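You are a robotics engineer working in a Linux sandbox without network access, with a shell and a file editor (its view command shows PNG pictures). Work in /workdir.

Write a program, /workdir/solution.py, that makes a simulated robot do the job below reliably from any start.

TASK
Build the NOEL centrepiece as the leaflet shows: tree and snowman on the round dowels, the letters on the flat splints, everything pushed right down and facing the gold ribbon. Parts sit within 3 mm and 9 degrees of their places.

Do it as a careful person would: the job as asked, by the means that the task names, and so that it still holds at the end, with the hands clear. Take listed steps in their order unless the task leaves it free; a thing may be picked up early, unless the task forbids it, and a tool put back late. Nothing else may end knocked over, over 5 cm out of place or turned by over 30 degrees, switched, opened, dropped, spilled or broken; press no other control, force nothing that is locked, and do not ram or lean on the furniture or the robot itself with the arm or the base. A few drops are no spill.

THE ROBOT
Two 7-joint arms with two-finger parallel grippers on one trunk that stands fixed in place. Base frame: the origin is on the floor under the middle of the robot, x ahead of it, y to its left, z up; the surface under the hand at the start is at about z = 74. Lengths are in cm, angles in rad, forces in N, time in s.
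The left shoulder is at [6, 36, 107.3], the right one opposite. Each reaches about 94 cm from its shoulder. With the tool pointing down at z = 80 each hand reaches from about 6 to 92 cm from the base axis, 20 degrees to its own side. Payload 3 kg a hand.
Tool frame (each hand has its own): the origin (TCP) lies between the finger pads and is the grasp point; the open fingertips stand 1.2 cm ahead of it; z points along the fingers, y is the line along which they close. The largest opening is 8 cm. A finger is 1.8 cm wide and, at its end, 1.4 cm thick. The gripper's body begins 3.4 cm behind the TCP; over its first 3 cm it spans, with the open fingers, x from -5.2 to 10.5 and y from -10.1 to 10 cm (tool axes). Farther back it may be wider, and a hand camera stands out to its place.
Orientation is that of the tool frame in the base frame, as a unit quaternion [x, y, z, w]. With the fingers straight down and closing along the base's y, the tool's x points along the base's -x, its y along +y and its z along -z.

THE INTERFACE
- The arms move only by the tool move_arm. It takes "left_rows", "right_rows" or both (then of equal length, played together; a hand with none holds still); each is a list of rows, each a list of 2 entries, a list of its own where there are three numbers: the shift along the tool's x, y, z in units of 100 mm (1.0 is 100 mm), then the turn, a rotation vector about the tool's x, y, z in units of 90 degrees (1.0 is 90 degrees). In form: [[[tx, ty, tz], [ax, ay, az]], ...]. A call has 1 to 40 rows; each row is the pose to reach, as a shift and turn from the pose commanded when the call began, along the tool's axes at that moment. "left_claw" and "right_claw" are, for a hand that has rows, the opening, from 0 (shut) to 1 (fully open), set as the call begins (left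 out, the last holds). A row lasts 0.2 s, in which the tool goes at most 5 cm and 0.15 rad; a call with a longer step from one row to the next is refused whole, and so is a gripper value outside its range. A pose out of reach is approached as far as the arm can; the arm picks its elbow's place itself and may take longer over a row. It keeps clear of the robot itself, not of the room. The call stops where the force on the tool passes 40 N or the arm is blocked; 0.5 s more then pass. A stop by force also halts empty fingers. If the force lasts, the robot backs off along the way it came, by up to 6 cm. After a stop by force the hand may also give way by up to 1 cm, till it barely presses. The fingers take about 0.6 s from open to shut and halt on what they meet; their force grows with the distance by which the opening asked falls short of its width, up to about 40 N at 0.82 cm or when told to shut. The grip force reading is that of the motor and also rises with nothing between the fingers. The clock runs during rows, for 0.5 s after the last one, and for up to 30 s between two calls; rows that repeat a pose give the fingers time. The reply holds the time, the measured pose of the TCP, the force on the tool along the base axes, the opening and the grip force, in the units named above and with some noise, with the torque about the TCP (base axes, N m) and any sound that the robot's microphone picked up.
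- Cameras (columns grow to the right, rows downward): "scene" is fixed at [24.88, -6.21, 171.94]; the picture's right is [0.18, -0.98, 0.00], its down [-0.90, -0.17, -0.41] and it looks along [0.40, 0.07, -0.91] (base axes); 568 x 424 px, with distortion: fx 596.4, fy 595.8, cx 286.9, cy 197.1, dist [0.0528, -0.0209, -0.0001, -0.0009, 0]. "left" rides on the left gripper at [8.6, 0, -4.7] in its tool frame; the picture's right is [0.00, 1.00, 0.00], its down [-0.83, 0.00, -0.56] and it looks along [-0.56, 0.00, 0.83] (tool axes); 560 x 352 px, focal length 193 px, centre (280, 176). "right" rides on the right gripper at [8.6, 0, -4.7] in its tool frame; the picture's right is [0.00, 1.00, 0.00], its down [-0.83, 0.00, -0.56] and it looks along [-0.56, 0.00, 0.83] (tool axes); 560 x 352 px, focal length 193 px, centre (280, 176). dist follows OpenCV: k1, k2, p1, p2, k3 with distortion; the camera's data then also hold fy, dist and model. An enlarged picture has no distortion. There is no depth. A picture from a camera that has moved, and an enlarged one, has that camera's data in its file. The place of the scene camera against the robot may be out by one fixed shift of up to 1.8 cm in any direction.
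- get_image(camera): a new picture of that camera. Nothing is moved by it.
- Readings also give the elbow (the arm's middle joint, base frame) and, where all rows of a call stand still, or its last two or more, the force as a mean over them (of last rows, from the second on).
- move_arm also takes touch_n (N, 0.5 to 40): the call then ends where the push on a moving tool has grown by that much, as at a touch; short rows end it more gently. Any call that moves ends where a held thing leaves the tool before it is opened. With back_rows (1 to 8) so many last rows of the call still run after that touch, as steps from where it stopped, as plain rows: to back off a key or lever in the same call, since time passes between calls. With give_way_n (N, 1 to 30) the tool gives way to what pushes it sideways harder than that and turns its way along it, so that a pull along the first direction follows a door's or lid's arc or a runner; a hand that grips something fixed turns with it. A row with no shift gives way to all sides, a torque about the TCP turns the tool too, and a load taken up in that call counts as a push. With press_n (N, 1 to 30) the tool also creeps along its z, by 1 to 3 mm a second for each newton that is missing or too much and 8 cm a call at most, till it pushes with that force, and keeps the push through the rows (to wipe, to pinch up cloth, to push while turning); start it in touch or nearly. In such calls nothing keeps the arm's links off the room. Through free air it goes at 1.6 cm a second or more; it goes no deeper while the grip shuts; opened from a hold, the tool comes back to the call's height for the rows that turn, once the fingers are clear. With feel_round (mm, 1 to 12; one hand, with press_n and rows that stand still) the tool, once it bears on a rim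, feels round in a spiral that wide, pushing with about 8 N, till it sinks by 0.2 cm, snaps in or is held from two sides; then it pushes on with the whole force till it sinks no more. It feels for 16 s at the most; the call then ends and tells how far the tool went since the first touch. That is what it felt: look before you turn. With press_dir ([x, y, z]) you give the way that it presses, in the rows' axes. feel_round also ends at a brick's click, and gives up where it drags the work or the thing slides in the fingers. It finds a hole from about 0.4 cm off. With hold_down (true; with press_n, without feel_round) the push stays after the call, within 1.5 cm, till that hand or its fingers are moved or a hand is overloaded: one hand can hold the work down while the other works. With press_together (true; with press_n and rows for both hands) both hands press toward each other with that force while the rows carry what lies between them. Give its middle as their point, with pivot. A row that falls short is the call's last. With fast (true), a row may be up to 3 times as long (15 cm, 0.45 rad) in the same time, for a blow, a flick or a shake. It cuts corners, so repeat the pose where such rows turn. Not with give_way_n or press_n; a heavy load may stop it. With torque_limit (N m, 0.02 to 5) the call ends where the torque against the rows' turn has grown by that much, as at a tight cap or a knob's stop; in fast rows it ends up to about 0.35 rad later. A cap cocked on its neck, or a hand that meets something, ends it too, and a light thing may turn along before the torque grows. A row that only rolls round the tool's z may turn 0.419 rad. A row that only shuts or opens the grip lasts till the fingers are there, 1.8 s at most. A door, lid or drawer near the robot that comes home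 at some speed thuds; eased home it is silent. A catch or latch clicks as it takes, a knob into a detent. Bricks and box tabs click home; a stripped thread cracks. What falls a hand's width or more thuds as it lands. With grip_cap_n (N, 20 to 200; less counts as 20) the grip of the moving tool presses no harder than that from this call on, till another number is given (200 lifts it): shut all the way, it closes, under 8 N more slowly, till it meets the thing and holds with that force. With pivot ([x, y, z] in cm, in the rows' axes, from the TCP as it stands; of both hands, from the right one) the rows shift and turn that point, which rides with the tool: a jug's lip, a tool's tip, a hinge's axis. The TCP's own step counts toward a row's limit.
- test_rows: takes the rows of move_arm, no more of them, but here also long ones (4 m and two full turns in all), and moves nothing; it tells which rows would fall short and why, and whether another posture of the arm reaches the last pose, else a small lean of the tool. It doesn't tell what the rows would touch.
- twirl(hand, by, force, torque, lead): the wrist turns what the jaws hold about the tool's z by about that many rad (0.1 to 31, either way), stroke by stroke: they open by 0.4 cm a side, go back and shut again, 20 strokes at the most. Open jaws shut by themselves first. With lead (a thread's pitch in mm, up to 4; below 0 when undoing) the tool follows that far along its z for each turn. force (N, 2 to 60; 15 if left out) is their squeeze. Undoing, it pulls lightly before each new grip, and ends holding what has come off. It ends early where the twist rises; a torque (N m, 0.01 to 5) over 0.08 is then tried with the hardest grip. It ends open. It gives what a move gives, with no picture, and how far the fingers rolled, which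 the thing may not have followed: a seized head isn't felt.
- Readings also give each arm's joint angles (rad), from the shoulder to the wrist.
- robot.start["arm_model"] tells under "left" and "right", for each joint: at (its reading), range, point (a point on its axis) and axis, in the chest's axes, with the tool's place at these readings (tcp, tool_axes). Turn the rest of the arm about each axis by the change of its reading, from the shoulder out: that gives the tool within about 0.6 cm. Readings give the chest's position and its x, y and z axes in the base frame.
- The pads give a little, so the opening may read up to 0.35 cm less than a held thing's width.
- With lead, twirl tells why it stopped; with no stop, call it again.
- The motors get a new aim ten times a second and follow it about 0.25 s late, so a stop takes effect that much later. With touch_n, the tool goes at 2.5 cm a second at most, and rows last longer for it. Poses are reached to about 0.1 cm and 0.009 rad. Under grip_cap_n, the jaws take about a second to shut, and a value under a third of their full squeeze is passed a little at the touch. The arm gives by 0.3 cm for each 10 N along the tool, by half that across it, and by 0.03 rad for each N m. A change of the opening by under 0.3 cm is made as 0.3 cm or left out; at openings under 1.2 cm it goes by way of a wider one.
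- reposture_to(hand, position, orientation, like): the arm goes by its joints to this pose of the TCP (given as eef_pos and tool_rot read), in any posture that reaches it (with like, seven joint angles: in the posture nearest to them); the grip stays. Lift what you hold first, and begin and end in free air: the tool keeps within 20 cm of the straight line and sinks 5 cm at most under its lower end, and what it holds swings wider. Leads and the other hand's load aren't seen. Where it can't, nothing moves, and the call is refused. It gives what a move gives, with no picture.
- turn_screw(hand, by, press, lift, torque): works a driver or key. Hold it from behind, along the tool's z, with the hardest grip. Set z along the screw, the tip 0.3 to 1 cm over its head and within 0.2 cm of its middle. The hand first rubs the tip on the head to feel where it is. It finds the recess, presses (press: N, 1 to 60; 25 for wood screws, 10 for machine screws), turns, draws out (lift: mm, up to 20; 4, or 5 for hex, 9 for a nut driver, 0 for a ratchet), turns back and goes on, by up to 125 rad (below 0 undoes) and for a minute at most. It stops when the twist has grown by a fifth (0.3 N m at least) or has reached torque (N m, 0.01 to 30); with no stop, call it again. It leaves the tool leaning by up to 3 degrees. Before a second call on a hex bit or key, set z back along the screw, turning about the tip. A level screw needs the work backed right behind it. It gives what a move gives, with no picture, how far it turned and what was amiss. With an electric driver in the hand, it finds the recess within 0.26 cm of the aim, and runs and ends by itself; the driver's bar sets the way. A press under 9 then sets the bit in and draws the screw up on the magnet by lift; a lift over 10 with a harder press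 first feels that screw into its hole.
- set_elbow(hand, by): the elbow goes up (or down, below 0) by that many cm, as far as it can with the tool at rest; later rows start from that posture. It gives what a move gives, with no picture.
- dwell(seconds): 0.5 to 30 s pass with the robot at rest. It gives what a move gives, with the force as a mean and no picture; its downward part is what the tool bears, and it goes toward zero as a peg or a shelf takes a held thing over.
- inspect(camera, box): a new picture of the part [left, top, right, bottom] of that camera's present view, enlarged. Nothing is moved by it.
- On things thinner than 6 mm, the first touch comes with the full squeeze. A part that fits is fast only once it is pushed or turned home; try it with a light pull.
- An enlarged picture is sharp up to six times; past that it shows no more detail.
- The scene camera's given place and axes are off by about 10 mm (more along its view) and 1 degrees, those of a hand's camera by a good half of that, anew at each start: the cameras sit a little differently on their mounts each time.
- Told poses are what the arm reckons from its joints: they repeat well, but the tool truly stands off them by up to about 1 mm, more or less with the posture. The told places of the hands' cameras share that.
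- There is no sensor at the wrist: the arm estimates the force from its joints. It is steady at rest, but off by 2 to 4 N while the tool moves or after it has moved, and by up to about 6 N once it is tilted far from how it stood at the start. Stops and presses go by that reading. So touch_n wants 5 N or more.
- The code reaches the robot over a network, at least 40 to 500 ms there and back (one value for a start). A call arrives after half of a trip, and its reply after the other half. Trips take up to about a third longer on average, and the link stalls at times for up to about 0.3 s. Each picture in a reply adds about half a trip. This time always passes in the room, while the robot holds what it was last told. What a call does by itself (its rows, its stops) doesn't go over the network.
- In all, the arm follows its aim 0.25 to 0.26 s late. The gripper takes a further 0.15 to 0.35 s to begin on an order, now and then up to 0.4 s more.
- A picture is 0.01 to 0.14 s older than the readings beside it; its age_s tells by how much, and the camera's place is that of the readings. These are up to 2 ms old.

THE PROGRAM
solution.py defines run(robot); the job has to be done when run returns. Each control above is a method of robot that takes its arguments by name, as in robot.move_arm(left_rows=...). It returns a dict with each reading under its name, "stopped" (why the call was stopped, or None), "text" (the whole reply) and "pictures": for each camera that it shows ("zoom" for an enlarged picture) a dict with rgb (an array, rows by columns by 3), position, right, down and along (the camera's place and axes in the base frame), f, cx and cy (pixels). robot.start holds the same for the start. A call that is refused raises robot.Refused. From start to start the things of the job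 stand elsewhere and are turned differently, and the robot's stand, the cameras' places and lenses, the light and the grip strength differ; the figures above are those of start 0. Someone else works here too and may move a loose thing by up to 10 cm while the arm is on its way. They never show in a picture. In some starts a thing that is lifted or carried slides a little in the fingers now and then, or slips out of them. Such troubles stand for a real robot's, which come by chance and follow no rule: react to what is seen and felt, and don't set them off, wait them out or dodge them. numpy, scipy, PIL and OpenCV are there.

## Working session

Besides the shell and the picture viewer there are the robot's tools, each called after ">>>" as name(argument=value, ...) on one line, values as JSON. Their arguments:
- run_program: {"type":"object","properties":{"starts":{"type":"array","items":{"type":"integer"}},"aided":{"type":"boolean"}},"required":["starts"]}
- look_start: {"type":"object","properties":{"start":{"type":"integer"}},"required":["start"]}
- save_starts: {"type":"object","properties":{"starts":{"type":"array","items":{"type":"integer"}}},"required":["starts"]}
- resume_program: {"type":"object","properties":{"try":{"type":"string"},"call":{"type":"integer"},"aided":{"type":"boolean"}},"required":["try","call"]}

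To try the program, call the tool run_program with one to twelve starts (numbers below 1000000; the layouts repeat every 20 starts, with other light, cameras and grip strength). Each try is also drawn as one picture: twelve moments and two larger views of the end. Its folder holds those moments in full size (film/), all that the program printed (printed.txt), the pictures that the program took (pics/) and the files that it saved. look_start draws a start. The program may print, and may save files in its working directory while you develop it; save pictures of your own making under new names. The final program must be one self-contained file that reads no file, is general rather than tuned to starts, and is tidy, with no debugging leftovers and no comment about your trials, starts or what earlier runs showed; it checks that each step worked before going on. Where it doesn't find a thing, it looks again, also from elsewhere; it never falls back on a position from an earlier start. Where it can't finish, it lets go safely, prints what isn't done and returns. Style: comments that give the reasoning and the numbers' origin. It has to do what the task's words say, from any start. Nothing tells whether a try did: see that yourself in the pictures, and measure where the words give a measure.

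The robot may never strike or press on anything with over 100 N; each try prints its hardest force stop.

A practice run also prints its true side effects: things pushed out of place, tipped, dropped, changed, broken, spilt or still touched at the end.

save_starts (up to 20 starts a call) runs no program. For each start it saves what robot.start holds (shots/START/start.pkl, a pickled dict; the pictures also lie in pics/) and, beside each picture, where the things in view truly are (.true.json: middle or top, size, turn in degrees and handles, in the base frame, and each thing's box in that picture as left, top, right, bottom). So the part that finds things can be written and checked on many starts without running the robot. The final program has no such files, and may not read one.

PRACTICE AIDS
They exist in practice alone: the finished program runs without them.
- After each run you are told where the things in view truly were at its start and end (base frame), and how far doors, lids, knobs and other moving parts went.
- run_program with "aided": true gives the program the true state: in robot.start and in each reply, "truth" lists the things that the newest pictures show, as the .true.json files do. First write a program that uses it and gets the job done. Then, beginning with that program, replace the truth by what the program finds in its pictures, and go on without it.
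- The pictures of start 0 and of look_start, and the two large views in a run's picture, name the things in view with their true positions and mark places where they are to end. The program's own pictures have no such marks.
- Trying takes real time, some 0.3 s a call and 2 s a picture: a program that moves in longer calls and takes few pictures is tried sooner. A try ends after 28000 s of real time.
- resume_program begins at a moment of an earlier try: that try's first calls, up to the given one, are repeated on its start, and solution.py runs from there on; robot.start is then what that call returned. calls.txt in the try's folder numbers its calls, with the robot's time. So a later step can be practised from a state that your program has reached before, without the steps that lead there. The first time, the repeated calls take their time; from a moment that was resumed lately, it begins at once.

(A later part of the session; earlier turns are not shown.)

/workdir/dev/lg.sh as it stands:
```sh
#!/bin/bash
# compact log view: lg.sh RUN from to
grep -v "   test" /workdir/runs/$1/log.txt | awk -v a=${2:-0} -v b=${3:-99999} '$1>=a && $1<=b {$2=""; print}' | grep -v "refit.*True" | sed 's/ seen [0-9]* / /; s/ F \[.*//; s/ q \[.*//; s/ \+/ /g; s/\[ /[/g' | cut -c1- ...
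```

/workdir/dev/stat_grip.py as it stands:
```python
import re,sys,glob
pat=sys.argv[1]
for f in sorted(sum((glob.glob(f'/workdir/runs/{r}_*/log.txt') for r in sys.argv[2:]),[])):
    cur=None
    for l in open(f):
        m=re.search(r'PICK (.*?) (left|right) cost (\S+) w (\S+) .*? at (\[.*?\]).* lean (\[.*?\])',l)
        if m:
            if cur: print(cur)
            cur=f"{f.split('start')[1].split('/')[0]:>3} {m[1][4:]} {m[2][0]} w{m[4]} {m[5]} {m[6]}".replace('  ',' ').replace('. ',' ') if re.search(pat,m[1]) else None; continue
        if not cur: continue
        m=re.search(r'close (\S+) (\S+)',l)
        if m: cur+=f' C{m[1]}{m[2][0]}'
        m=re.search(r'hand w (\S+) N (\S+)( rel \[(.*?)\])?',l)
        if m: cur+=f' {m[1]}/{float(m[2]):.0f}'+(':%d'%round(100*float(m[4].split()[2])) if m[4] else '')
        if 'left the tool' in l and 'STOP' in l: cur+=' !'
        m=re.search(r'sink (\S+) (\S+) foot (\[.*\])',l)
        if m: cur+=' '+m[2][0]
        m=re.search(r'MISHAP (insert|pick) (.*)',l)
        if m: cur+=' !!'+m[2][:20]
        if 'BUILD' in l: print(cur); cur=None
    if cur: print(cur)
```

View /tmp/m.png

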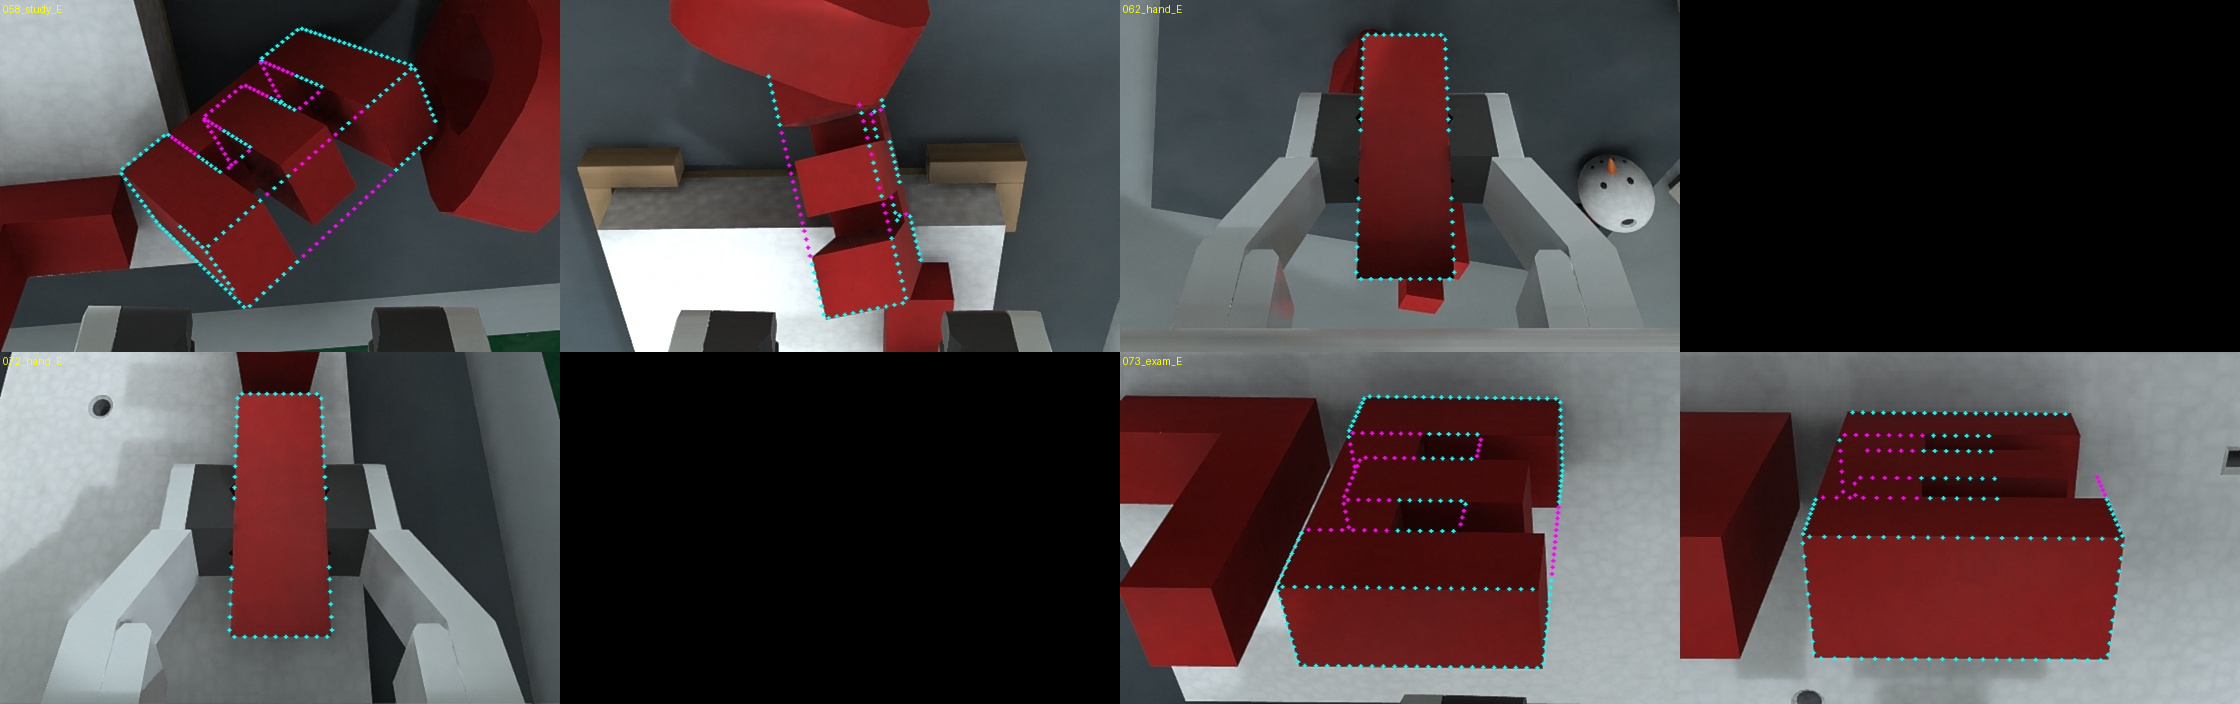

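```bash
cd /workdir/dev; cat src/c_wsearch.py; cat src/c_view.py
```

```text
# ---------------------------------------------------------------- searching for a shape


def best_views(views, point, count=5):
    """The views that show a point largest."""
    return sorted((v for v in views if v.inside(v.project(point), 15) and v.scale(point) < v.f / 6),
                  key=lambda v: -v.scale(point))[:count]


def turns_about_z(axes, count, span=2 * np.pi):
    return [turn(EZ * span * k / count) @ axes for k in range(count)]


def spiral(count):
    """Directions spread evenly from straight up to straight down, a golden angle apart."""
    heights, bearings = np.linspace(1, -1, count), 2.4 * np.arange(count)
    return np.c_[np.sqrt(1 - heights ** 2)[:, None] * np.c_[np.cos(bearings), np.sin(bearings)], heights]


def resting_sides(shape):
    """The normals of those sides of a shape's hull that have its weight over them."""
    hull, weight = Convex(shape.corners), shape.skin.mean(0)
    feet = weight - hull.normals * (hull.normals @ weight + hull.offsets)[:, None]
    return hull.normals[hull.distance(feet) < 1e-3]


def stances_on(downs, shape, symmetry):
    """The axes of a shape with any of these directions down, in turns that move its ends by 7 mm."""
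    kept, stances = [], []
    for down in downs:
        if all(axes @ down @ other < 0.98 for other in kept for axes in turns_about_z(np.eye(3), symmetry)):
            kept.append(down)
            count = 1 if symmetry > 2 and abs(down[2]) > 0.99 else round(9 * shape.radius)
            stances += turns_about_z(turn(swing(down, -EZ)), count)
    return stances


def painted_cells(paint, cells, views, cell, known):
    """Those ground cells near which most views agree that something of this paint stands, besides the known things."""
    standing = np.zeros(len(cells), bool)
    for height in (0.3, 1.0, 2.0):
        points, votes, seeing = cells + EZ * height, 0, 0
        for view in views:
            sees = view.inside(view.project(points))
            votes = votes + sees * view.paint_maps(paint)[0][view.nearest(points)] / 255
            seeing = seeing + sees
        index = np.flatnonzero((votes > 0.55 * seeing) & (votes > 1.2))
        for shape, placed in known:
            if shape.paint == paint:
                index = index[shape.distance(apply(inverse(placed), points[index])) > 0.25]
        standing[index] = True
    near = KDTree(cells[standing]).query(cells, distance_upper_bound=5 * cell)[0] if standing.any() else np.inf
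    return cells[np.isfinite(near) & np.ones(len(cells), bool)]


def search(shape, stances, cells, views, count=6, tile=6.0):
    """The poses, among the stances (axes) set down on the cells, whose outlines lie best on
    edges of the shape's paint. Within a tile the outline is taken to be the same."""
    found = []
    tiles = np.unique(cells[:, :2] // tile, axis=0, return_inverse=True)[1].ravel()
    for group in (cells[tiles == k] for k in np.unique(tiles)):
        centre = group.mean(0)
        chosen = best_views(views, centre + EZ)
        for axes in stances if len(chosen) > 1 else ():
            placed = shape.set_on(centre, axes)
            body = apply(placed, 0.8 * shape.skin[::max(len(shape.skin) // 12, 1)] + 0.2 * shape.middle)
            scores = []
            for view in chosen:
                index, _, points, _, normals = outline(shape, placed, view)
                keep = np.flatnonzero(shape.paints[index] == list(PAINTS).index(shape.paint))
                if len(keep) > 10:
                    keep = keep[np.linspace(0, len(keep) - 1, 48).astype(int)]
                    painted, edges = view.paint_maps(shape.paint)
                    directions = np.round(np.arctan2(normals[keep, 1], normals[keep, 0]) * 8 / np.pi).astype(int) % 8
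                    shifts = (group - centre)[:, None]
                    scores.append(edges[(directions, *view.nearest(points[keep] + shifts))].mean(1)
                                  * (0.3 + painted[view.nearest(body + shifts)].mean(1) / 255))
            if len(scores) > 1:
                score = np.sum(scores, 0) / (len(scores) + 0.3)
                found.append((score.max(), shifted(placed, group[score.argmax()] - centre)))
    kept = []
    for _, placed in sorted(found, key=lambda entry: -entry[0]):
        if all(np.linalg.norm(apply(placed, shape.middle) - apply(other, shape.middle)) > 0.8
               or gap(placed, other)[1] > 0.7 for other in kept):
            kept.append(placed)
            if len(kept) == count:
                break
    return kept


def best_turn(shape, placed, views, others=()):
    """A ball's outline says nothing of its turn, and most letters look the same upside down. Of the turns
    that keep the outline, this is the one that puts bores, slots, beads and nose on spots of their paints."""
    if shape.paint == "white":
        pivot, spins = shape.pieces[0].middle, np.array(turns_about_z(np.eye(3), 48))
        choices = [axes for up in spiral(300) for axes in turn(swing(EZ, up)) @ spins]
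    else:
        pivot = shape.middle
        choices = [placed[:3, :3] @ flip for flip in map(turn, np.pi * np.eye(3))
                   if shape.distance((shape.corners - pivot) @ flip + pivot).max() < 0.1]
    choices = np.array([placed[:3, :3], *choices])
    spots = [(paint, middle, normal, 0.35) for paint, middle, normal, _ in shape.marks]
    spots += [("orange", shape.pieces[1].middle, -EX, -0.2)] if shape is HEAD else []
    centre, score = apply(placed, pivot), 0.15 * len(views) * (choices[:, 2, 2] > 0.995)  # most often it stands
    for view in views:
        scale, eye = view.scale(centre), view.camera[:3, 3]
        front = centre + shape.radius * unit(eye - centre)
        if any(other.hides(apply(inverse(where), eye), apply(inverse(where), front[None]))[0] for other, where in others):
            continue
        view = view.cut(view.project(centre[None]), 6 * scale)[0]
        fine, coarse = view.colours(0.05 * scale), view.colours(0.4 * scale)
        contrast = np.clip(np.linalg.norm(fine - coarse, axis=2) / (coarse.max(2) + 0.1) / 0.3 - 0.2, 0, 1)
        contrast *= fine.min(2) < coarse.min(2)
        for paint, middle, normal, facing in spots:
            shown = cv2.GaussianBlur(likeness(fine, list(PAINTS).index(paint)) * contrast, (0, 0), 0.15 * scale)
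            sees = choices @ normal @ unit(eye - centre) > facing
            score = score + sees * (np.minimum(2 * shown[view.nearest(centre + choices @ (middle - pivot))], 1) - 0.15)
    return pose(centre, choices[score.argmax()]) @ pose(-pivot)
# ---------------------------------------------------------------- pictures


class View:
    """A hand camera's picture with the camera's pose."""

    def __init__(self, data, arm):
        told = pose(data["position"], np.array([data["right"], data["down"], data["along"]]).T)
        self.tool = squared(told @ inverse(MOUNT))
        self.camera = self.tool @ arm.mount
        self.f, self.middle = data["f"], np.array([data["cx"], data["cy"]])
        self.rgb = data["rgb"]
        self.height, self.width = self.rgb.shape[:2]
        self.opening, self.load, self.gains = arm.width, arm.load, arm.gains
        self.maps = {}  # of one paint at a time, as they are big

    def project(self, points):
        seen = (np.asarray(points) - self.camera[:3, 3]) @ self.camera[:3, :3]
        return self.f * seen[..., :2] / np.maximum(seen[..., 2:], 0.5) + self.middle

    def scale(self, points):
        """Pixels per cm at points."""
        return self.f / np.maximum((points - self.camera[:3, 3]) @ self.camera[:3, 2], 0.5)

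    def inside(self, pixels, border=1):
        return ((pixels >= border) & (pixels <= (self.width - 1 - border, self.height - 1 - border))).all(-1)

    def cut(self, pixels, margin):
        """The part of this view round some pixels, and its corner in the whole."""
        low, high = (np.clip(bound, 0, (self.width - 1, self.height - 1)).astype(int)
                     for bound in (pixels.min(0) - margin, pixels.max(0) + margin))
        part = copy.copy(self)
        part.rgb, part.middle = self.rgb[low[1]:high[1] + 1, low[0]:high[0] + 1], self.middle - low
        part.height, part.width = part.rgb.shape[:2]
        return part, low

    def colours(self, blur):
        """The picture with the plinth's white as (1, 1, 1), blurred by that many pixels."""
        return cv2.GaussianBlur(cv2.transform(np.float32(self.rgb), np.diag(self.gains)), (0, 0), max(blur, 0.7))

    def paint_maps(self, paint):
        """Where the paint shows, and where its edges run for each of eight directions of their
        normals. These are smeared by 3 pixels, about a cell of the search."""
        if paint not in self.maps:
            colours = self.colours(1)
            painted = likeness(colours, list(PAINTS).index(paint))
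            dx, dy = (cv2.Sobel(colours, -1, *order, scale=0.25) for order in ((1, 0), (0, 1)))
            xx, xy, yy = (dx * dx).sum(2), (dx * dy).sum(2), (dy * dy).sum(2)
            contrast = np.sqrt(xx + yy) / (colours.max(2) + 0.15)
            strength = contrast / (contrast + 0.06) * (contrast > 0.025) * cv2.dilate(painted, np.ones((5, 5)))
            direction = np.arctan2(2 * xy, xx - yy)  # twice the normal's angle
            edges = (strength * np.maximum(np.cos(direction - k * np.pi / 4), 0) ** 2 for k in range(8))
            edges = [cv2.blur(cv2.dilate(np.uint8(255 * edge), np.ones((5, 5))), (7, 7)) for edge in edges]
            self.maps = {paint: (np.uint8(255 * painted), np.array(edges))}
        return self.maps[paint]

    def nearest(self, points):
        """Row and column indexes of the pixels that show the points."""
        pixels = (self.project(points) + 0.5).astype(np.int32)
        return np.clip(pixels[..., 1], 0, self.height - 1), np.clip(pixels[..., 0], 0, self.width - 1)


def sample(image, pixels):
    """Bilinear lookup of an array of pixel places."""
    flat = np.asarray(pixels, np.float32).reshape(-1, 2)
    padded = np.pad(flat, ((0, -len(flat) % 1024), (0, 0))).reshape(-1, 1024, 2)
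    values = cv2.remap(image, padded, None, cv2.INTER_LINEAR, borderMode=cv2.BORDER_REPLICATE)
    return values.reshape(-1, *image.shape[2:])[:len(flat)].reshape(*pixels.shape[:-1], *image.shape[2:])


def stitch(quarters):
    """One picture from four. Each has its own exposure, so they are evened out at the seams."""
    def beside(left, right):
        ratio = np.median((right[:, 0].sum(1) + 1) / (left[:, -1].sum(1) + 1)) ** 0.5
        return np.hstack([left * ratio, right / ratio]).astype(np.float32)

    upper, lower = (beside(*pair).swapaxes(0, 1) for pair in np.float32(quarters).reshape(2, 2, *quarters[0].shape))
    whole = beside(upper, lower).swapaxes(0, 1)
    return np.ascontiguousarray(whole.clip(0, 255).round(), np.uint8)


def likeness(colours, paints):
    """From 0 to 1, how well colours fit paints (indexes into PAINTS)."""
    logs = np.log(colours + 0.03)
    traits = np.stack([logs[..., 0] - logs[..., 1], logs[..., 2] - logs[..., 1], colours.max(-1)], -1)
    margin = np.minimum(traits - PAINT_BOXES[paints, 0], PAINT_BOXES[paints, 1] - traits)
    return np.clip(1 + margin / np.float32((0.15, 0.15, 0.1)), 0, 1).prod(-1)


# ---------------------------------------------------------------- fitting a shape to pictures


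def outline(shape, placed, view, others=()):
    """The edge samples of a shape that a view shows: their indexes, which are creases, their
    places, pixels and outward normals in the picture. Others are (shape, pose) pairs that may hide it."""
    eye = view.camera[:3, 3]
    index, crease = shape.visible(apply(np.linalg.inv(placed), eye))
    points = apply(placed, shape.points[index])
    pixels = view.project(points)
    keep = view.inside(pixels, 4)
    middle = apply(placed, shape.middle) - eye
    for other, where in others:
        apart = np.linalg.norm(np.cross(unit(middle), apply(where, other.middle) - eye))
        if apart < shape.radius + other.radius:
            back = inverse(where)
            keep &= ~other.hides(apply(back, eye), apply(back @ placed, shape.lifted[index]))
    index, crease, points, pixels = index[keep], crease[keep], points[keep], pixels[keep]
    along = view.project(points + 0.01 * shape.tangents[index] @ placed[:3, :3].T) - pixels
    normals = along[:, ::-1] * (1, -1) / np.maximum(np.linalg.norm(along, axis=1), 1e-9)[:, None]
    out = view.project(points + 0.01 * shape.outward[index] @ placed[:3, :3].T) - pixels
    return index, crease, points, pixels, normals * np.where(np.sum(out * normals, 1) < 0, -1, 1)[:, None]


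def find_edges(view, pixels, normals, paints, crease, reach):
    """For each sample, the offset in pixels to the best edge within reach (pixels) along its
    normal that has the sample's paint on its inner side, and how sure that edge is (0 to 1)."""
    step = max(reach / 8, 0.75)
    count = max(int(np.ceil(reach / step)), 3)
    lines = pixels[:, None] + normals[:, None] * step * np.arange(-count - 4, count + 5)[:, None]
    aside = (normals[:, ::-1] * (1, -1))[:, None] * 1.5 * step
    part, corner = view.cut(pixels, (count + 9) * step)
    strips = sample(part.colours(0.8 * step), np.stack([lines - aside, lines, lines + aside]) - corner)
    colours = strips.mean(0)
    fits = likeness(colours, paints[:, None])
    slope = np.linalg.norm(colours[:, 4:-2] - colours[:, 2:-4], axis=2)
    before, peak, after = slope[:, :-2], slope[:, 1:-1], slope[:, 2:]
    inner, outer = np.maximum(fits[:, :-8], fits[:, 2:-6]), fits[:, 8:]
    grain = 1.3 * np.percentile(np.linalg.norm(strips[0] - strips[2], axis=2), 25)  # along an edge, little else changes
    contrast = np.maximum(peak - grain, 0) / (colours[:, 4:-4].max(2) + 0.15)
    sure = np.clip((contrast - 0.005) / 0.035, 0, 1) * inner * ((peak >= before) & (peak > after))
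    sure *= np.where(crease[:, None], outer, 1)
    places = np.arange(-count, count + 1)
    merit = sure * np.minimum(contrast, 0.3) ** 0.5 * np.where(crease[:, None], 1, 1 - 0.6 * outer)
    best = np.argmax(merit * np.exp(-(places / count) ** 2), 1)
    before, peak, after, sure = (a[np.arange(len(best)), best] for a in (before, peak, after, sure))
    fraction = np.clip(0.5 * (after - before) / np.maximum(2 * peak - before - after, 1e-6), -0.5, 0.5)
    return (places[best] + fraction) * step, sure


def squashed(view, factor):
    """Foam in the grip shows scaled along the closing line: that map of space."""
    return view.tool @ np.diag([1, factor, 1, 1]) @ inverse(view.tool)


def fit(shape, guess, views, others=(), reaches=(0.4, 0.25, 0.12, 0.08), spread=(1, 1, 1, 0.5, 0.5, 0.5),
        axes=np.eye(3), pivot=None, squash=(1, 1e-4), slack=0.06):
    """Moves a shape from a guessed pose until its edges lie on those in the views, searching
    within each of the reaches (cm) in turn. The guess is trusted to the spread: shifts of the pivot
    along, and turns about, the axes. Squash is the guess and spread of a held part's scaling.
    Each view may be out of place by the slack, as the arm's error changes with its posture.
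    Returns the pose, the share of the edges that were found (0 to 1), and their length in cm."""
    pivot = shape.middle if pivot is None else pivot
    spread = np.r_[spread, squash[1], [slack] * 3 * len(views)]
    basis = linalg.block_diag(axes, axes, np.eye(len(spread) - 6)) * spread
    total, placed = np.zeros(len(spread)), guess  # the total is in spreads
    for reach in (*reaches, None):
        rows, misses, weights, found, seen = [], [], [], 0, 0
        centre, changes = apply(placed, pivot), basis @ total
        for view, column in zip(views, itertools.count(7, 3)):
            warp = pose(changes[column:column + 3]) @ squashed(view, squash[0] + changes[6])
            index, crease, points, pixels, normals = outline(shape, warp @ placed, view, [*others, *in_the_way(view, shape)])
            if len(index) < 4:
                continue
            scale = view.scale(points)
            offsets, sure = find_edges(view, pixels, normals, shape.paints[index], crease,
                                       (reach or 0.08) * np.median(scale))
            # The direction in space in which a sample has to move to cross its edge fastest.
            across = np.c_[normals, -np.sum(normals * (pixels - view.middle), 1) / view.f] @ view.camera[:3, :3].T
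            pulled, closing, plain = across @ warp[:3, :3], view.tool[:3, 1], apply(placed, shape.points[index])
            rows.append(np.zeros((len(index), len(spread))))
            rows[-1][:, :6] = np.c_[pulled, np.cross(plain - centre, pulled)]
            rows[-1][:, 6] = (across @ closing) * ((plain - view.tool[:3, 3]) @ closing)
            rows[-1][:, column:column + 3] = across
            misses.append(offsets / scale)
            lengths = shape.lengths[index] * np.where(crease, 0.5, 1)
            # An edge is good to 0.2 mm and half a pixel; each cm of it counts as one measurement.
            noise = np.hypot(0.02, 0.5 / scale)
            weights.append(np.c_[sure * lengths / noise ** 2, np.hypot(1.5 * noise, 0.3 * (reach or 0))])
            found += np.sum(sure * lengths * np.exp(-(misses[-1] / noise / 2.2) ** 2))
            seen += lengths.sum()
        if not rows:
            return guess, 0, 0
        if reach is None:
            return squared(placed), found / seen, seen
        rows, misses, (weights, widths) = np.vstack(rows) @ basis, np.concatenate(misses), np.vstack(weights).T
        step = np.zeros(len(spread))
        for widening in (3, 2, 1.3, 1, 1):
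            robust = weights / (1 + ((misses - rows @ step) / (widening * widths)) ** 2) ** 2
            step = np.linalg.solve(rows.T * robust @ rows + np.eye(len(step)), rows.T * robust @ misses - total)
        total += step
        change = basis @ step
        placed = pose(centre + change[:3], turn(change[3:6])) @ pose(-centre) @ placed
```

```bash
cd /workdir/dev; ./lg.sh 044_start34 560 660; echo; ./lg.sh 044_start35 380 1000 | grep -v "hand w" | head -90
```

```text
564 study the head (array([55.7, -22.9, 76.7]), 'up', array([0.7 , 0.72, -0. ]), 'yaw 136') [56] sc 0.91 d [-0. 0.01 -0.02] r [0.4 -0.3 -0. ] n1
564 MISHAP next_step there is no room for a grip
564 MISHAP step there is no room for a grip
578 study the head (array([55.7, -22.9, 76.7]), 'up', array([0.7 , 0.72, -0. ]), 'yaw 136') [57] sc 0.90 d [-0. 0. 0.01] r [-0.1 0.1 0. ] n1
578 MISHAP next_step there is no room for a grip
578 MISHAP step there is no room for a grip
592 study the head (array([55.7, -22.9, 76.7]), 'up', array([0.7 , 0.72, -0. ]), 'yaw 136') [58] sc 0.91 d [-0.01 0. 0.01] r [0.2 -0.2 0. ] n1
592 MISHAP next_step there is no room for a grip
592 MISHAP step there is no room for a grip
606 study the head (array([55.7, -22.9, 76.7]), 'up', array([0.7 , 0.72, -0. ]), 'yaw 136') [59] sc 0.90 d [0.01 -0.01 -0.02] r [-0.1 0.1 -0. ] n1
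606 MISHAP next_step there is no room for a grip
606 MISHAP step there is no room for a grip
620 study the head (array([55.7, -22.9, 76.7]), 'up', array([0.7 , 0.72, -0.01]), 'yaw 136') [60] sc 0.89 d [0. 0. 0.01] r [-0. 0.1 0. ] n1
620 MISHAP next_step there is no room for a grip
620 MISHAP step there is no room for a grip
634 study the head (array([55.7, -22.9, 76.7]), 'up', array([0.7 , 0.72, -0.01]), 'yaw 136') [61] sc 0.91 d [0.01 0.01 0. ] r [-0.1 -0. -0. ] n1
634 MISHAP next_step there is no room for a grip
634 MISHAP step there is no room for a grip
648 study the head (array([55.7, -22.9, 76.7]), 'up', array([0.7 , 0.72, -0. ]), 'yaw 136') [62] sc 0.90 d [-0.01 -0.01 -0. ] r [0.2 -0. -0. ] n1
648 MISHAP next_step there is no room for a grip
648 MISHAP step there is no room for a grip
650 GAVE UP the head
653 untwist right [-0.12 -0.63 -0.29 2.26 -0.17 1.49 -0.34]
653 END cpu 101 real 633 MB 395 {'move_arm': (222, 210), 'get_image': (8, 5), 'test_rows': (118, 24), 'inspect': (205, 86), 'reposture_to': (4, 3), 'dwell': (96, 55)}

380 sight [0.11 0.03 0. ] [37] sc 0.98 d [0.14 0.04 -0. ] r [0.1 -0.2 0.4] n1
388 sink 0.55 True foot [-0.01 0.01 -0. ]
392 let go w 4.81 0.1
417 examine the body (array([0.07, 0.01, 0.03]), 'yaw -0.3 tilt 0.4') [41] sc 0.82 seen 154
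417 == BUILD 8 the head
429 study the head (array([51.7, -41.3, 76.7]), 'up', array([0., 0., 1.]), 'yaw 123') [42] sc 0.85 d [0.01 0.01 0.04] r [0.4 -0.2 -0.2] n1
430 PICK the head right cost 0.72 w 3.9 open 5.3 at [-0. -0. 1.8] from [51.7 -41.3 76.7] yaw 123 to [48.4 -12.2 82.2] yaw 0 lean [0. -0.] rise 0.00
442 close 2.90 True 3.02 2.5
453 close 3.05 True 3.13 2.8
464 close 3.20 True 3.32 3.1
475 close 3.35 True 3.46 2.3
486 close 3.50 True 3.62 2.0
494 DROPPED at [50.25 -29.12 91.23]
494 MISHAP step test drop
528 find: missing ['the head'] found [] cpu 2
554 find: missing ['the head'] found [] cpu 2
557 untwist left [-0.12 -0.63 -0.28 2.26 -0.17 1.5 -0.34]
581 find: missing ['the head'] found [] cpu 2
605 find: missing ['the head'] found [] cpu 2
629 find: missing ['the head'] found [] cpu 2
632 untwist right [-0.12 -0.64 -0.28 2.27 -0.17 1.49 -0.34]
656 find: missing ['the head'] found [] cpu 2
659 untwist left [-0.12 -0.63 -0.28 2.26 -0.17 1.49 -0.34]
683 find: missing ['the head'] found [] cpu 2
709 find: missing ['the head'] found [] cpu 2
712 untwist right [-0.12 -0.64 -0.28 2.26 -0.17 1.5 -0.34]
736 find: missing ['the head'] found [] cpu 2
739 untwist right [-0.12 -0.64 -0.28 2.27 -0.17 1.49 -0.34]
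763 find: missing ['the head'] found [] cpu 2
766 untwist left [-0.12 -0.63 -0.28 2.26 -0.17 1.5 -0.34]
790 find: missing ['the head'] found [] cpu 2
814 find: missing ['the head'] found [] cpu 3
814 GAVE UP the head
814 == BUILD 13 the L's splint
817 untwist right [-0.12 -0.64 -0.29 2.26 -0.17 1.5 -0.34]
818 PICK the L's splint left cost 1.68 w 0.3 open 1.7 at [0. 0. 3.] from [39.3 26.8 76.5] yaw -89 to [42.2 -14.1 75.6] yaw -90 lean [24. 0.] rise 0.48
827 close 0.00 True 0.24 23.1
835 DROPPED at [41.78 -8.36 86.03]
835 MISHAP step test drop
869 find: missing [] found [("the L's splint", [41.7, -5.4, 79.3], 0)] cpu 3
883 study the L's splint (array([41.7, -5.4, 79.3]), 'up', array([0., -0., 1.]), 'yaw -1') [72] sc 0.95 d [-0.01 -0.01 0.03] r [0.1 -0.2 -2.2] n1
884 PICK the L's splint right cost 1.58 w 0.8 open 2.2 at [0. 0. 3.] from [41.7 -5.4 79.3] yaw -1 to [42.2 -14.1 75.6] yaw 0 lean [0. -12.] rise 0.35
893 close 0.00 True 0.73 19.3
906 sight [0.07 0.03 0. ]
914 sink 0.55 True foot [0.04 0.04 -0.01]
917 sink 0.8 True foot [0.01 0.06 -0.01]
917 let go w 0.73 19.6
930 examine the L's splint (array([0.18, 0.07, -0.01]), 'yaw -0.3 tilt 0.2') [81] sc 0.95 seen 11
930 == BUILD 15 the L
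931 PICK the L right cost 1.39 w 2.0 open 3.4 at [0. 1.4 5.8] from [49.8 -25.2 78. ] yaw 90 to [42.2 -14.1 77.7] yaw 90 lean [0. -0.] rise 0.00
934 refit the N False [82] sc 0.00 d [0. 0. 0.] r [0. 0. 0.] n1
934 MISHAP pick something has been moved
934 MISHAP pick something has been moved
934 MISHAP step something has been moved
939 untwist right [-0.12 -0.64 -0.29 2.26 -0.17 1.5 -0.34]
963 find: missing [] found [('the N', [49.8, -34.3, 78.0], 0)] cpu 14
975 study the L (array([49.9, -25.2, 78. ]), 'up', array([0., -0., 1.]), 'yaw -0') [85] sc 0.90 d [0.02 -0.02 -0. ] r [-0.1 -0. -0. ] n1
976 PICK the L right cost 1.40 w 2.0 open 3.4 at [0. 1.4 5.8] from [49.9 -25.2 78. ] yaw 90 to [42.2 -14.1 77.7] yaw 90 lean [0. -0.] rise 0.00
979 refit the N False [86] sc 0.00 d [0. 0. 0.] r [0. 0. 0.] n1
979 MISHAP pick something has been moved
979 MISHAP pick something has been moved
979 MISHAP step something has been moved
```

```bash
cd /workdir/runs; ls 044_start35/ov | sed -n '150,175p'; python3 - <<'EOF'
from PIL import Image
ims=[Image.open(f'/workdir/runs/044_start{s}/film.png').crop((0,600,640,1000)) for s in (34,35,23,33)]
m=Image.new('RGB',(1280,800))
for k,i in enumerate(ims): m.paste(i,((k%2)*640,(k//2)*400))
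m.save('/tmp/m.png')
EOF
ls 044_start35/film | head -20
```

```text
083_refit_L.jpg
083_refit_L.pkl
084_find.pkl
085_study_L.jpg
085_study_L.pkl
086_refit_N.jpg
086_refit_N.pkl
087_refit_L.jpg
087_refit_L.pkl
088_find.pkl
089_study_L.jpg
089_study_L.pkl
090_refit_N.jpg
090_refit_N.pkl
091_refit_L.jpg
091_refit_L.pkl
092_find.pkl
093_study_L.jpg
093_study_L.pkl
094_refit_N.jpg
094_refit_N.pkl
095_refit_L.jpg
095_refit_L.pkl
096_find.pkl
097_study_L.jpg
097_study_L.pkl
00_0s.png
01_49s.png
02_108s.png
03_226s.png
04_351s.png
05_543s.png
06_785s.png
07_968s.png
08_1195s.png
09_1554s.png
10_1914s.png
11_2284s.png
```

View /tmp/m.png

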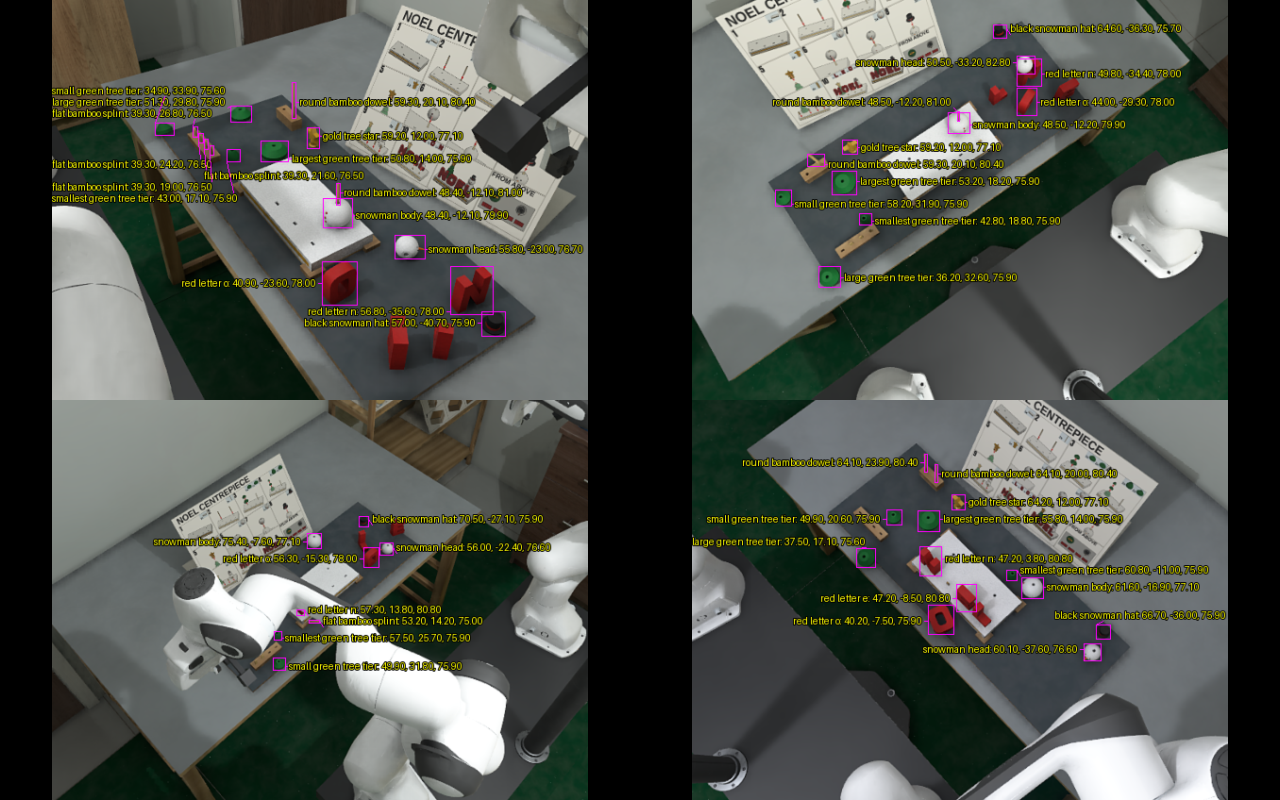

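```bash
cd /workdir/dev; python3 stat_grip.py 'head|body|tier' 037 039 044 | cut -c1-230 | grep -v smallest | awk '{print}' | cut -d' ' -f2-3,5,6,10- | sed 's/:-\?[0-9]*//g' | cut -c1-150 | head -130
```

```text
21 largest l w5.6 [ 0 -0.] ! C4.75T 4.6/4 4.6/4 4.6/4 4.6/4 5.47/26 T
21 large l w4.6 [23 -6.] ! C3.75T 3.61/6 3.61/5 3.61/5
21 large l w4.6 [ 0 -0.] ! C3.75F 3.82/2 ! C3.88T 3.91/1 3.91/2 3.91/2 3.91/2 3.91/2 T
21 small l w3.6 [ 0 -0.] ! C2.75T 2.67/6 2.67/6 2.67/5 2.67/6 2.65/6 T
21 body w5.0 [0 0 -0.] ! C4.00T 3.84/3 3.84/2 3.84/2 3.84/2 3.84/3 T
21 head w3.9 [0 23.] ! C2.90T 2.9/2 2.9/2 2.9/2 2.9/2 2.94/2 T
23 largest l w5.6 [ 0 -0.] C4.75T 4.79/3 4.79/3 4.79/4 4.79/2 4.79/3 T !
23 large l w4.6 [ 0 -0.] C3.75F 3.8/3 ! C3.88T 3.86/3 3.86/3 3.86/4 3.86/3 3.86/3 T
23 small l w3.6 [ 0 -0.] C2.75F 2.81/4 ! C2.88T 2.84/4 2.84/4 2.84/3 2.84/3 2.84/4 T
25 largest l w5.6 [ 0 -0.] ! C4.75T 4.76/3 4.76/3 4.76/3 4.76/4 4.76/3 T
25 large l w4.6 [-10 -6.] ! C3.75F 3.86/3 C3.88T 3.92/4 3.92/3 3.92/4 3.92/3 3.92/4 T
25 small l w3.6 [-10 -6.] ! C2.75F 2.88/5 ! C2.88F 2.97/2 C3.00T 3.05/2 3.05/2 ! !!stopped in row 7 (le
25 small l w3.6 [-10  6.] ! C2.75F 2.83/3 C2.88F 2.94/2 ! C3.00T 3.05/2 ! C3.00F 3.08/2 ! C3.13T 3.02/2 3.02/2 3.02/2
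25 small l w3.6 [ 0 -0.] C2.75F 2.88/5 ! C2.88F 3.02/4 ! C3.00T 2.94/4 2.94/4 2.94/4 2.94/4 2.94/4 T
25 body w5.0 [0 12.] ! C4.00F 4.06/2 ! C4.15T 4.09/3 4.14/4 4.03/2 4.03/1 4.09/3 T
25 head w3.9 [0 0 -0.] ! C2.90T 2.77/3 2.77/3 2.77/3 2.77/3 2.8/3 T
26 largest l w5.6 [ 0 -0.] ! C4.75F 4.81/3 ! C4.88T 4.77/2 4.77/3 4.77/2 4.77/3 4.77/2 T
26 large l w4.6 [ 0 -0.] C3.75T 3.77/2 3.77/2 3.77/2 3.77/3 3.77/3 T
26 small l w3.6 [-12 -3.] C2.75T 2.77/5 2.77/5 2.77/5 2.77/5 2.77/5 T
26 body w5.0 [0 0 -0.] C4.00T 4.03/2 4.03/1 4.03/2 4.03/2 4.07/3 T !!it is turned C4.65T
26 head w3.9 [0 0 -0.] C2.90F 3.0/5 C3.05F 3.11/3 C3.20F 3.26/3 C3.35F 3.44/5 C3.50T 3.37/4 3.4/6 3.37/2 3.33/1 3.37/2 F 3.33/2 3.33/2 3.33/2 T
28 largest l w5.6 [ 0 -0.] C4.75F 4.83/3 C4.88T 4.92/2 4.9/2 4.92/2 4.9/2 4.9/2 T !
28 large l w4.6 [ -0 -24.] C3.75T 3.77/3 3.77/4 ! 3.75/2
28 large l w4.6 [ 0 -0.] C3.75F 3.83/3 C3.88T 3.9/2 3.9/2 3.9/2 3.9/2 3.9/2 T
28 small l w3.6 [ 0 -0.] C2.75F 2.85/5 C2.88F 2.98/3 C3.00T 3.05/3 3.05/3 3.05/3 3.05/2 ! 3.02/1 T
28 body w5.0 [0 0 -0.] C4.00T 4.05/2 4.05/2 4.05/2 4.05/2 4.1/3 T
28 head w3.9 [0 0 -0.] C2.90F 2.95/2 C3.05F 3.12/2 ! C3.20T 3.23/2 3.23/2 3.23/1 3.23/2 3.25/2 T !!it is turned C3.55T
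29 largest l w5.6 [ 0 -0.] C4.75T 4.79/3 4.79/3 4.79/3 4.79/2 4.79/4 T ! !!it is not on its sea
29 largest r w5.6 [12 -3.] ! C4.75T 4.7/4 4.7/4 !!the tree's dowel is  4.7/3 4.7/4
32 largest l w5.6 [ 0 -0.] ! C4.75F 4.81/3 ! C4.88T 4.89/2 ! C4.88T 4.89/1 4.89/2 4.89/1 4.89/1 4.89/2 T
32 large l w4.6 [ 0 -0.] ! C3.75T 3.65/3 ! C3.75T 3.78/3 3.78/2 3.78/2 3.78/3 3.78/2 T
32 small l w3.6 [ 0 -0.] C2.75F 2.83/5 C2.88F 2.94/4 ! C3.00F 3.09/3 ! C3.13T 3.07/3 3.07/4 3.07/3 3.07/3 3.07/2 T
32 body w5.0 [0 0 -0.] ! C4.00T 3.97/3 3.99/5 3.93/2 3.93/1 3.99/4 F 3.97/2 3.93/2 3.99/4 F 3.95/3 3.93/1 3.93/1 T
32 head w3.9 [0 0 -0.] ! C2.90T 2.73/3 2.73/3 2.73/4 2.73/3 2.73/4 T !!it is turned C3.55T
33 largest l w5.6 [ 0 -0.] ! C4.75F 4.81/2 ! C4.88T 4.92/2 4.92/2 4.92/2 4.92/2 4.92/2 T
33 large l w4.6 [-10 -6.] ! C3.75T 3.77/3 3.77/3 3.77/3 3.77/3 ! 3.77/2 T
33 small l w3.6 [ 0 -0.] C2.75F 2.89/4 C2.88F 2.96/3 ! C3.00T 2.96/3 2.96/3 2.96/4 2.96/3 2.96/3 T
33 body w5.0 [0 0 -0.] ! C4.00T 4.0/2 4.0/2 4.0/3 4.0/2 4.07/4 T
33 head w3.9 [0 0 -0.] C2.90F 3.0/2 ! C3.05T 3.07/1 3.07/2 3.07/2 3.07/1 3.11/3 T
31 largest l w5.6 [ 0 -0.] C4.80F 4.88/3 C4.92T 4.95/3 4.95/2 4.95/2 4.95/2 4.95/3 T
31 large l w4.6 [ 0 -0.] C3.80T 3.83/3 3.83/3 3.83/3 3.83/2 3.83/3 T
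31 small l w3.6 [ 0 -0.] C2.95F 3.01/2 ! C3.05T 3.06/2 3.06/2 3.06/2 3.06/2 3.1/2 T
31 body w5.0 [-0 [-6 10.] C4.00F 4.07/2 C4.15T 4.19/1 4.19/2 4.19/1 4.19/1 4.25/2 T
31 head w3.9 [-0 [-6 10.] C2.90T 2.93/2 2.93/3 2.92/2 2.99/4 2.95/3 T
34 largest l w5.6 [ 0 -0.] C4.80F 4.88/2 C4.92F 5.0/2 C5.04T 5.07/2 5.07/2 5.07/2 5.07/2 5.07/2 T
34 large l w4.6 [ 0 -0.] C3.80T 3.81/2 ! 3.81/3 3.81/2 3.81/2 3.81/2 T
34 small l w3.6 [ 6 23.] C2.95T 3.0/2 3.0/2 3.0/2
34 small l w3.6 [ 0 -0.] C2.95T 3.0/2 3.0/3 3.0/2 3.0/2 3.0/2 T
34 body w5.0 [-0 [ 0 -0.] C4.00F 4.11/2 C4.15T 4.18/2 4.22/2 ! 4.14/1 4.14/2 4.22/3 F !!the snowman's dowel  4.29/4
34 body w5.0 [-0 [ 0 -0.] C4.00F 4.11/2 C4.15F 4.25/3 C4.30F 4.37/2 C4.45F 4.59/3 C4.60T 4.51/3 4.51/3 4.48/2 4.48/2 4.48/2 T
34 head w3.9 [-0 [17 17.] ! C2.90F 2.96/3 ! C3.05T 3.0/2 3.03/2 3.03/2 3.0/2 3.03/2 T
35 largest l w5.6 [ 0 -0.] C4.80F 4.89/2 C4.92T 4.97/2 4.97/2 4.97/2 4.97/2 4.97/2 T
35 large l w4.6 [ 3 12.] C3.80F 3.86/2 ! C3.92F 3.97/2 ! C4.04T 4.08/1 4.08/1 4.08/1
35 large l w4.6 [ 0 -0.] C3.80F 3.89/3 C3.92F 4.0/2 C4.04T 4.08/2 4.08/2 4.08/2 4.08/2 4.08/2 T
35 small l w3.6 [ 0 -0.] C2.95F 3.08/2 ! C3.05F 3.13/2 C3.15T 3.19/2 3.21/1 3.21/2 3.19/2 3.24/3 T
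35 body w5.0 [-0 [ 0 -0.] C4.00F 4.08/2 ! C4.15F 4.21/1 C4.30T 4.35/2 4.35/1 4.4/1 4.4/2 4.32/1 T
35 head w3.9 [-0 [ 0 -0.] C2.90F 3.05/5 C3.05F 3.19/4 C3.20F 3.35/5 C3.35F 3.51/4 C3.50F 3.65/3 3.65/4 3.65/4 3.65/3 3.65/4 T
36 largest l w5.6 [ 0 -0.] C4.80F 4.86/1 ! C4.92T 4.93/1 4.93/1 4.93/1 4.93/2 4.93/1 T
36 large l w4.6 [ 0 -0.] ! C3.80T 3.84/2 C3.80T 3.81/2 ! 3.81/2 3.81/2 3.81/2 3.81/3 T
36 small l w3.6 [ 0 -0.] C2.95F 3.04/3 C3.05F 3.14/3 C3.15F 3.2/2 ! C3.24T 3.26/1 3.26/1 3.26/1 3.26/1 3.26/1 T
36 body w5.0 [-0 [ 0 -0.] C4.00F 4.16/4 C4.15F 4.29/3 C4.30F 4.42/3 ! C4.45F 4.61/4 C4.60F 4.7/2 4.7/2 4.7/2 4.7/1 4.7/2 T
36 head w3.9 [-0 [ 0 -0.] C2.90F 3.01/2 C3.05F 3.1/2 C3.20F 3.26/2 C3.35T 3.36/1 ! 3.39/2 3.46/4 ! 3.33/1 3.33/1 T
37 largest l w5.6 [ 0 -0.] ! C4.80T 4.84/3 4.84/3 4.84/3 4.84/4 4.84/3 T
37 large l w4.6 [ 0 -0.] ! C3.80F 3.86/4 C3.92T 3.94/3 3.94/3 3.94/3 3.94/3 3.94/3 T
37 small r w3.6 [12 -3.] ! C2.95T !!it has moved !!it has moved
37 small l w3.6 [10 6.] C2.95F 3.04/4 C3.05F 3.12/3 C3.15T 3.16/2 3.16/2 3.16/3
37 small l w3.6 [ 0 -0.] ! C2.95T 2.85/4 2.85/4 2.85/5 2.81/5 2.85/5 T
37 body w5.0 [-0 [ 0 -0.] ! C4.00F 4.06/2 C4.15T 4.17/1 4.17/1 4.17/2 4.17/2 4.21/3 T C4.65T
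37 head w3.9 [-0 [ 0 -0.] ! C2.90T 2.73/4 2.73/4 2.73/3 2.73/4 2.73/4 T
38 largest l w5.6 [ 0 -0.] C4.80F 4.88/2 C4.92T 4.96/2 4.96/2 4.96/2 4.96/2 4.96/2 T
38 large l w4.6 [ 0 -0.] C3.80F 3.89/3 C3.92F 4.0/3 C4.04T 4.07/3 4.07/3 4.07/2 4.07/2 4.14/3 T
38 small r w3.6 [12 -3.] ! C2.95F 3.03/2 C3.05F 3.11/2 C3.15T 3.15/2 3.15/1 3.15/2 3.15/1 3.15/2 T !
38 body w5.0 [-0 [ 3 -12.] C4.00T 4.03/1 4.03/2 4.03/2 4.03/2 4.07/3 T C4.65T
38 head w3.9 [-0 [ 6 10.] C2.90F 3.0/3 C3.05T 3.07/2 3.07/2 3.07/2 3.07/2 3.11/2 T C3.55F
39 largest l w5.6 [ 0 -0.] ! C4.80T 4.73/3 4.73/4 4.73/4 4.73/3 4.73/3 T
39 large l w4.6 [ 0 -0.] ! C3.80T 3.71/3 3.71/3 3.71/3 3.71/3 3.71/3 T
39 small r w3.6 [12 -3.] ! C2.95T 2.92/4 2.92/4 2.92/4 2.92/4 3.57/41 T
39 body w5.0 [-0 [ 0 -0.] ! C4.00T 3.91/2 3.91/2 3.91/2 3.91/2 3.94/3 T
39 head w3.9 [-0 [ 0 -0.] ! C2.90T 2.92/2 !!it has moved !!it has moved
39 head w3.9 [-0 1.8] [-1 0.] ! C2.90T 2.92/1 C2.90T 2.86/2 3.06/11 3.06/11 3.09/14
39 head w3.9 [-0 1.8] [-0 -0.] ! C2.90T 2.82/4 3.13/11 3.13/11 2.89/2
39 head w3.9 [-0 [53 26.] ! C2.90T 2.75/3 2.75/3 2.75/3 2.75/3 ! C2.90F ! 2.92/2 2.92/2 2.92/2 2.92/2 T
40 largest l w5.6 [ 0 -0.] ! C4.80F 4.86/3 C4.92T 4.96/3 4.96/2 4.96/2 4.96/2 4.96/2 T
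40 large l w4.6 [ 0 -0.] ! C3.80T 3.67/4 3.67/4 3.67/4 3.67/4 3.67/5 T
40 small l w3.6 [ 0 -0.] ! C2.95T 2.86/5 2.86/5 2.86/5 2.86/6 2.86/5 T
40 body w5.0 [-0 [ 0 -0.] ! C4.00T 3.94/2 3.94/2 3.94/3 3.94/2 3.94/3 T
40 head w3.9 [-0 [ 0 -0.] ! C2.90F 2.96/2 ! C3.05T 2.86/3 2.86/3 2.86/3 2.86/3 3.09/4 T C3.55T
22 largest l w5.6 [ 0 -0.] ! C4.80T 4.83/3 4.83/3
22 largest l w5.6 [ 0 -0.] C4.80T 4.86/3 ! C4.92T 4.86/3 4.86/3 4.86/2 4.86/3 4.86/2 T
22 large l w4.6 [ 0 -0.] C3.80T 3.83/4 3.83/4
22 large l w4.6 [ 0 -0.] C3.80T 3.86/2 ! C3.92T 3.97/2 ! C4.04T 4.05/2 C4.04T 4.08/1 4.08/1 4.08/1 4.08/1 4.08/1 T
22 small r w3.6 [ 0 -0.] C2.95T 3.02/3 C3.05T 3.1/2 ! C3.15T 3.16/2 3.16/2
22 small l w3.6 [ -3 -12.] ! C2.95T 2.94/2 2.92/0 !!it is not in the han !!it is not in the han
22 small l w3.6 [ 0 -0.] C2.95T 3.0/4 3.0/4 3.0/4 3.0/4 3.0/4 T
28 largest l w5.6 [ 0 -0.] C4.80T 4.83/2 4.83/2
28 largest l w5.6 [-10 -6.] !!the grip has no room !!the grip has no room
28 largest l w5.6 [-10 -6.] C4.80T 4.88/2 C4.92T 4.95/2 4.95/2 4.95/2 4.95/2 4.95/2 T
28 large l w4.6 [ 17 -17.] C3.80T 3.85/4 C3.92T 3.92/2 ! 3.92/2 3.92/3
28 large l w4.6 [ 0 -0.] ! C3.80T 3.85/2 ! C3.92T 3.95/1 3.95/2
28 large l w4.6 [-0 0.] C3.80T 3.88/4 C3.92T 3.98/4 ! C4.04T 4.03/3 4.03/2 4.03/2 4.03/3 ! C3.67T 3.77/4 3.77/4
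28 large l w4.6 [ 0 -0.] C3.80T 3.9/3 C3.92T 3.98/3 ! C4.04T 4.03/3 4.03/2 4.03/2 4.03/2 4.03/2 T
28 small l w3.6 [ 0 -0.] C2.95T 3.02/3 C3.05T 3.1/3 ! C3.15T 3.15/2 3.15/2
28 small l w3.6 [ 0 -0.] C2.95T 2.98/3 2.98/4 2.98/4 2.98/4 2.98/4 T
34 body w5.0 [-0 [ 0 -0.] C4.00T 4.0/2 ! 4.0/2
34 body w5.0 [-0 [8 9.] C4.00T 4.18/4 C4.15T 4.25/4 C4.30T 4.48/4 C4.45T 4.48/3 4.55/5 4.55/4 4.55/4 4.48/2 T
34 head w3.9 [-0 [17 17.] C2.90T 3.0/2 ! C3.05T 3.03/2 3.03/2
35 body w5.0 [-0 [ 0 -0.] C4.00T 4.13/3 C4.15T 4.24/4 C4.30T 4.4/2 C4.45T 4.59/4 C4.60T 4.67/3 4.67/3
35 body w5.0 [-0 [ 0 -0.] !!the fingers met some !!the fingers met some
35 body w5.0 [-0 [ 0 -0.] C4.00T 4.13/3 C4.15T 4.29/4 C4.30T 4.4/3 C4.45T 4.48/2 4.48/2 4.51/2 4.51/2 4.51/3 T
35 head w3.9 [-0 [ 0 -0.] C2.90T 3.02/2 C3.05T 3.13/3 C3.20T 3.32/3 C3.35T 3.46/2 C3.50T 3.62/2 3.62/2
36 body w5.0 [-0 [ 0 -0.] C4.00T 4.13/3 C4.15T 4.22/3 C4.30T 4.42/2 ! C4.45T 4.48/3 4.48/4 !
36 body w5.0 [-0 [ 0 -0.] C4.00T 4.1/3 C4.15T 4.29/3 C4.30T 4.35/2 4.38/3 ! 4.29/1 4.29/1 4.29/1 T
36 head w3.9 [-0 [ 0 -0.] C2.90T 3.01/3 C3.05T 3.1/2 C3.20T 3.33/3 C3.35T 3.52/5 ! C3.50T 3.65/4 3.65/3
36 head w3.9 [-0 [ 6 10.] C2.90T 2.94/2 2.94/2 2.94/2 2.94/2 2.94/3 T
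```

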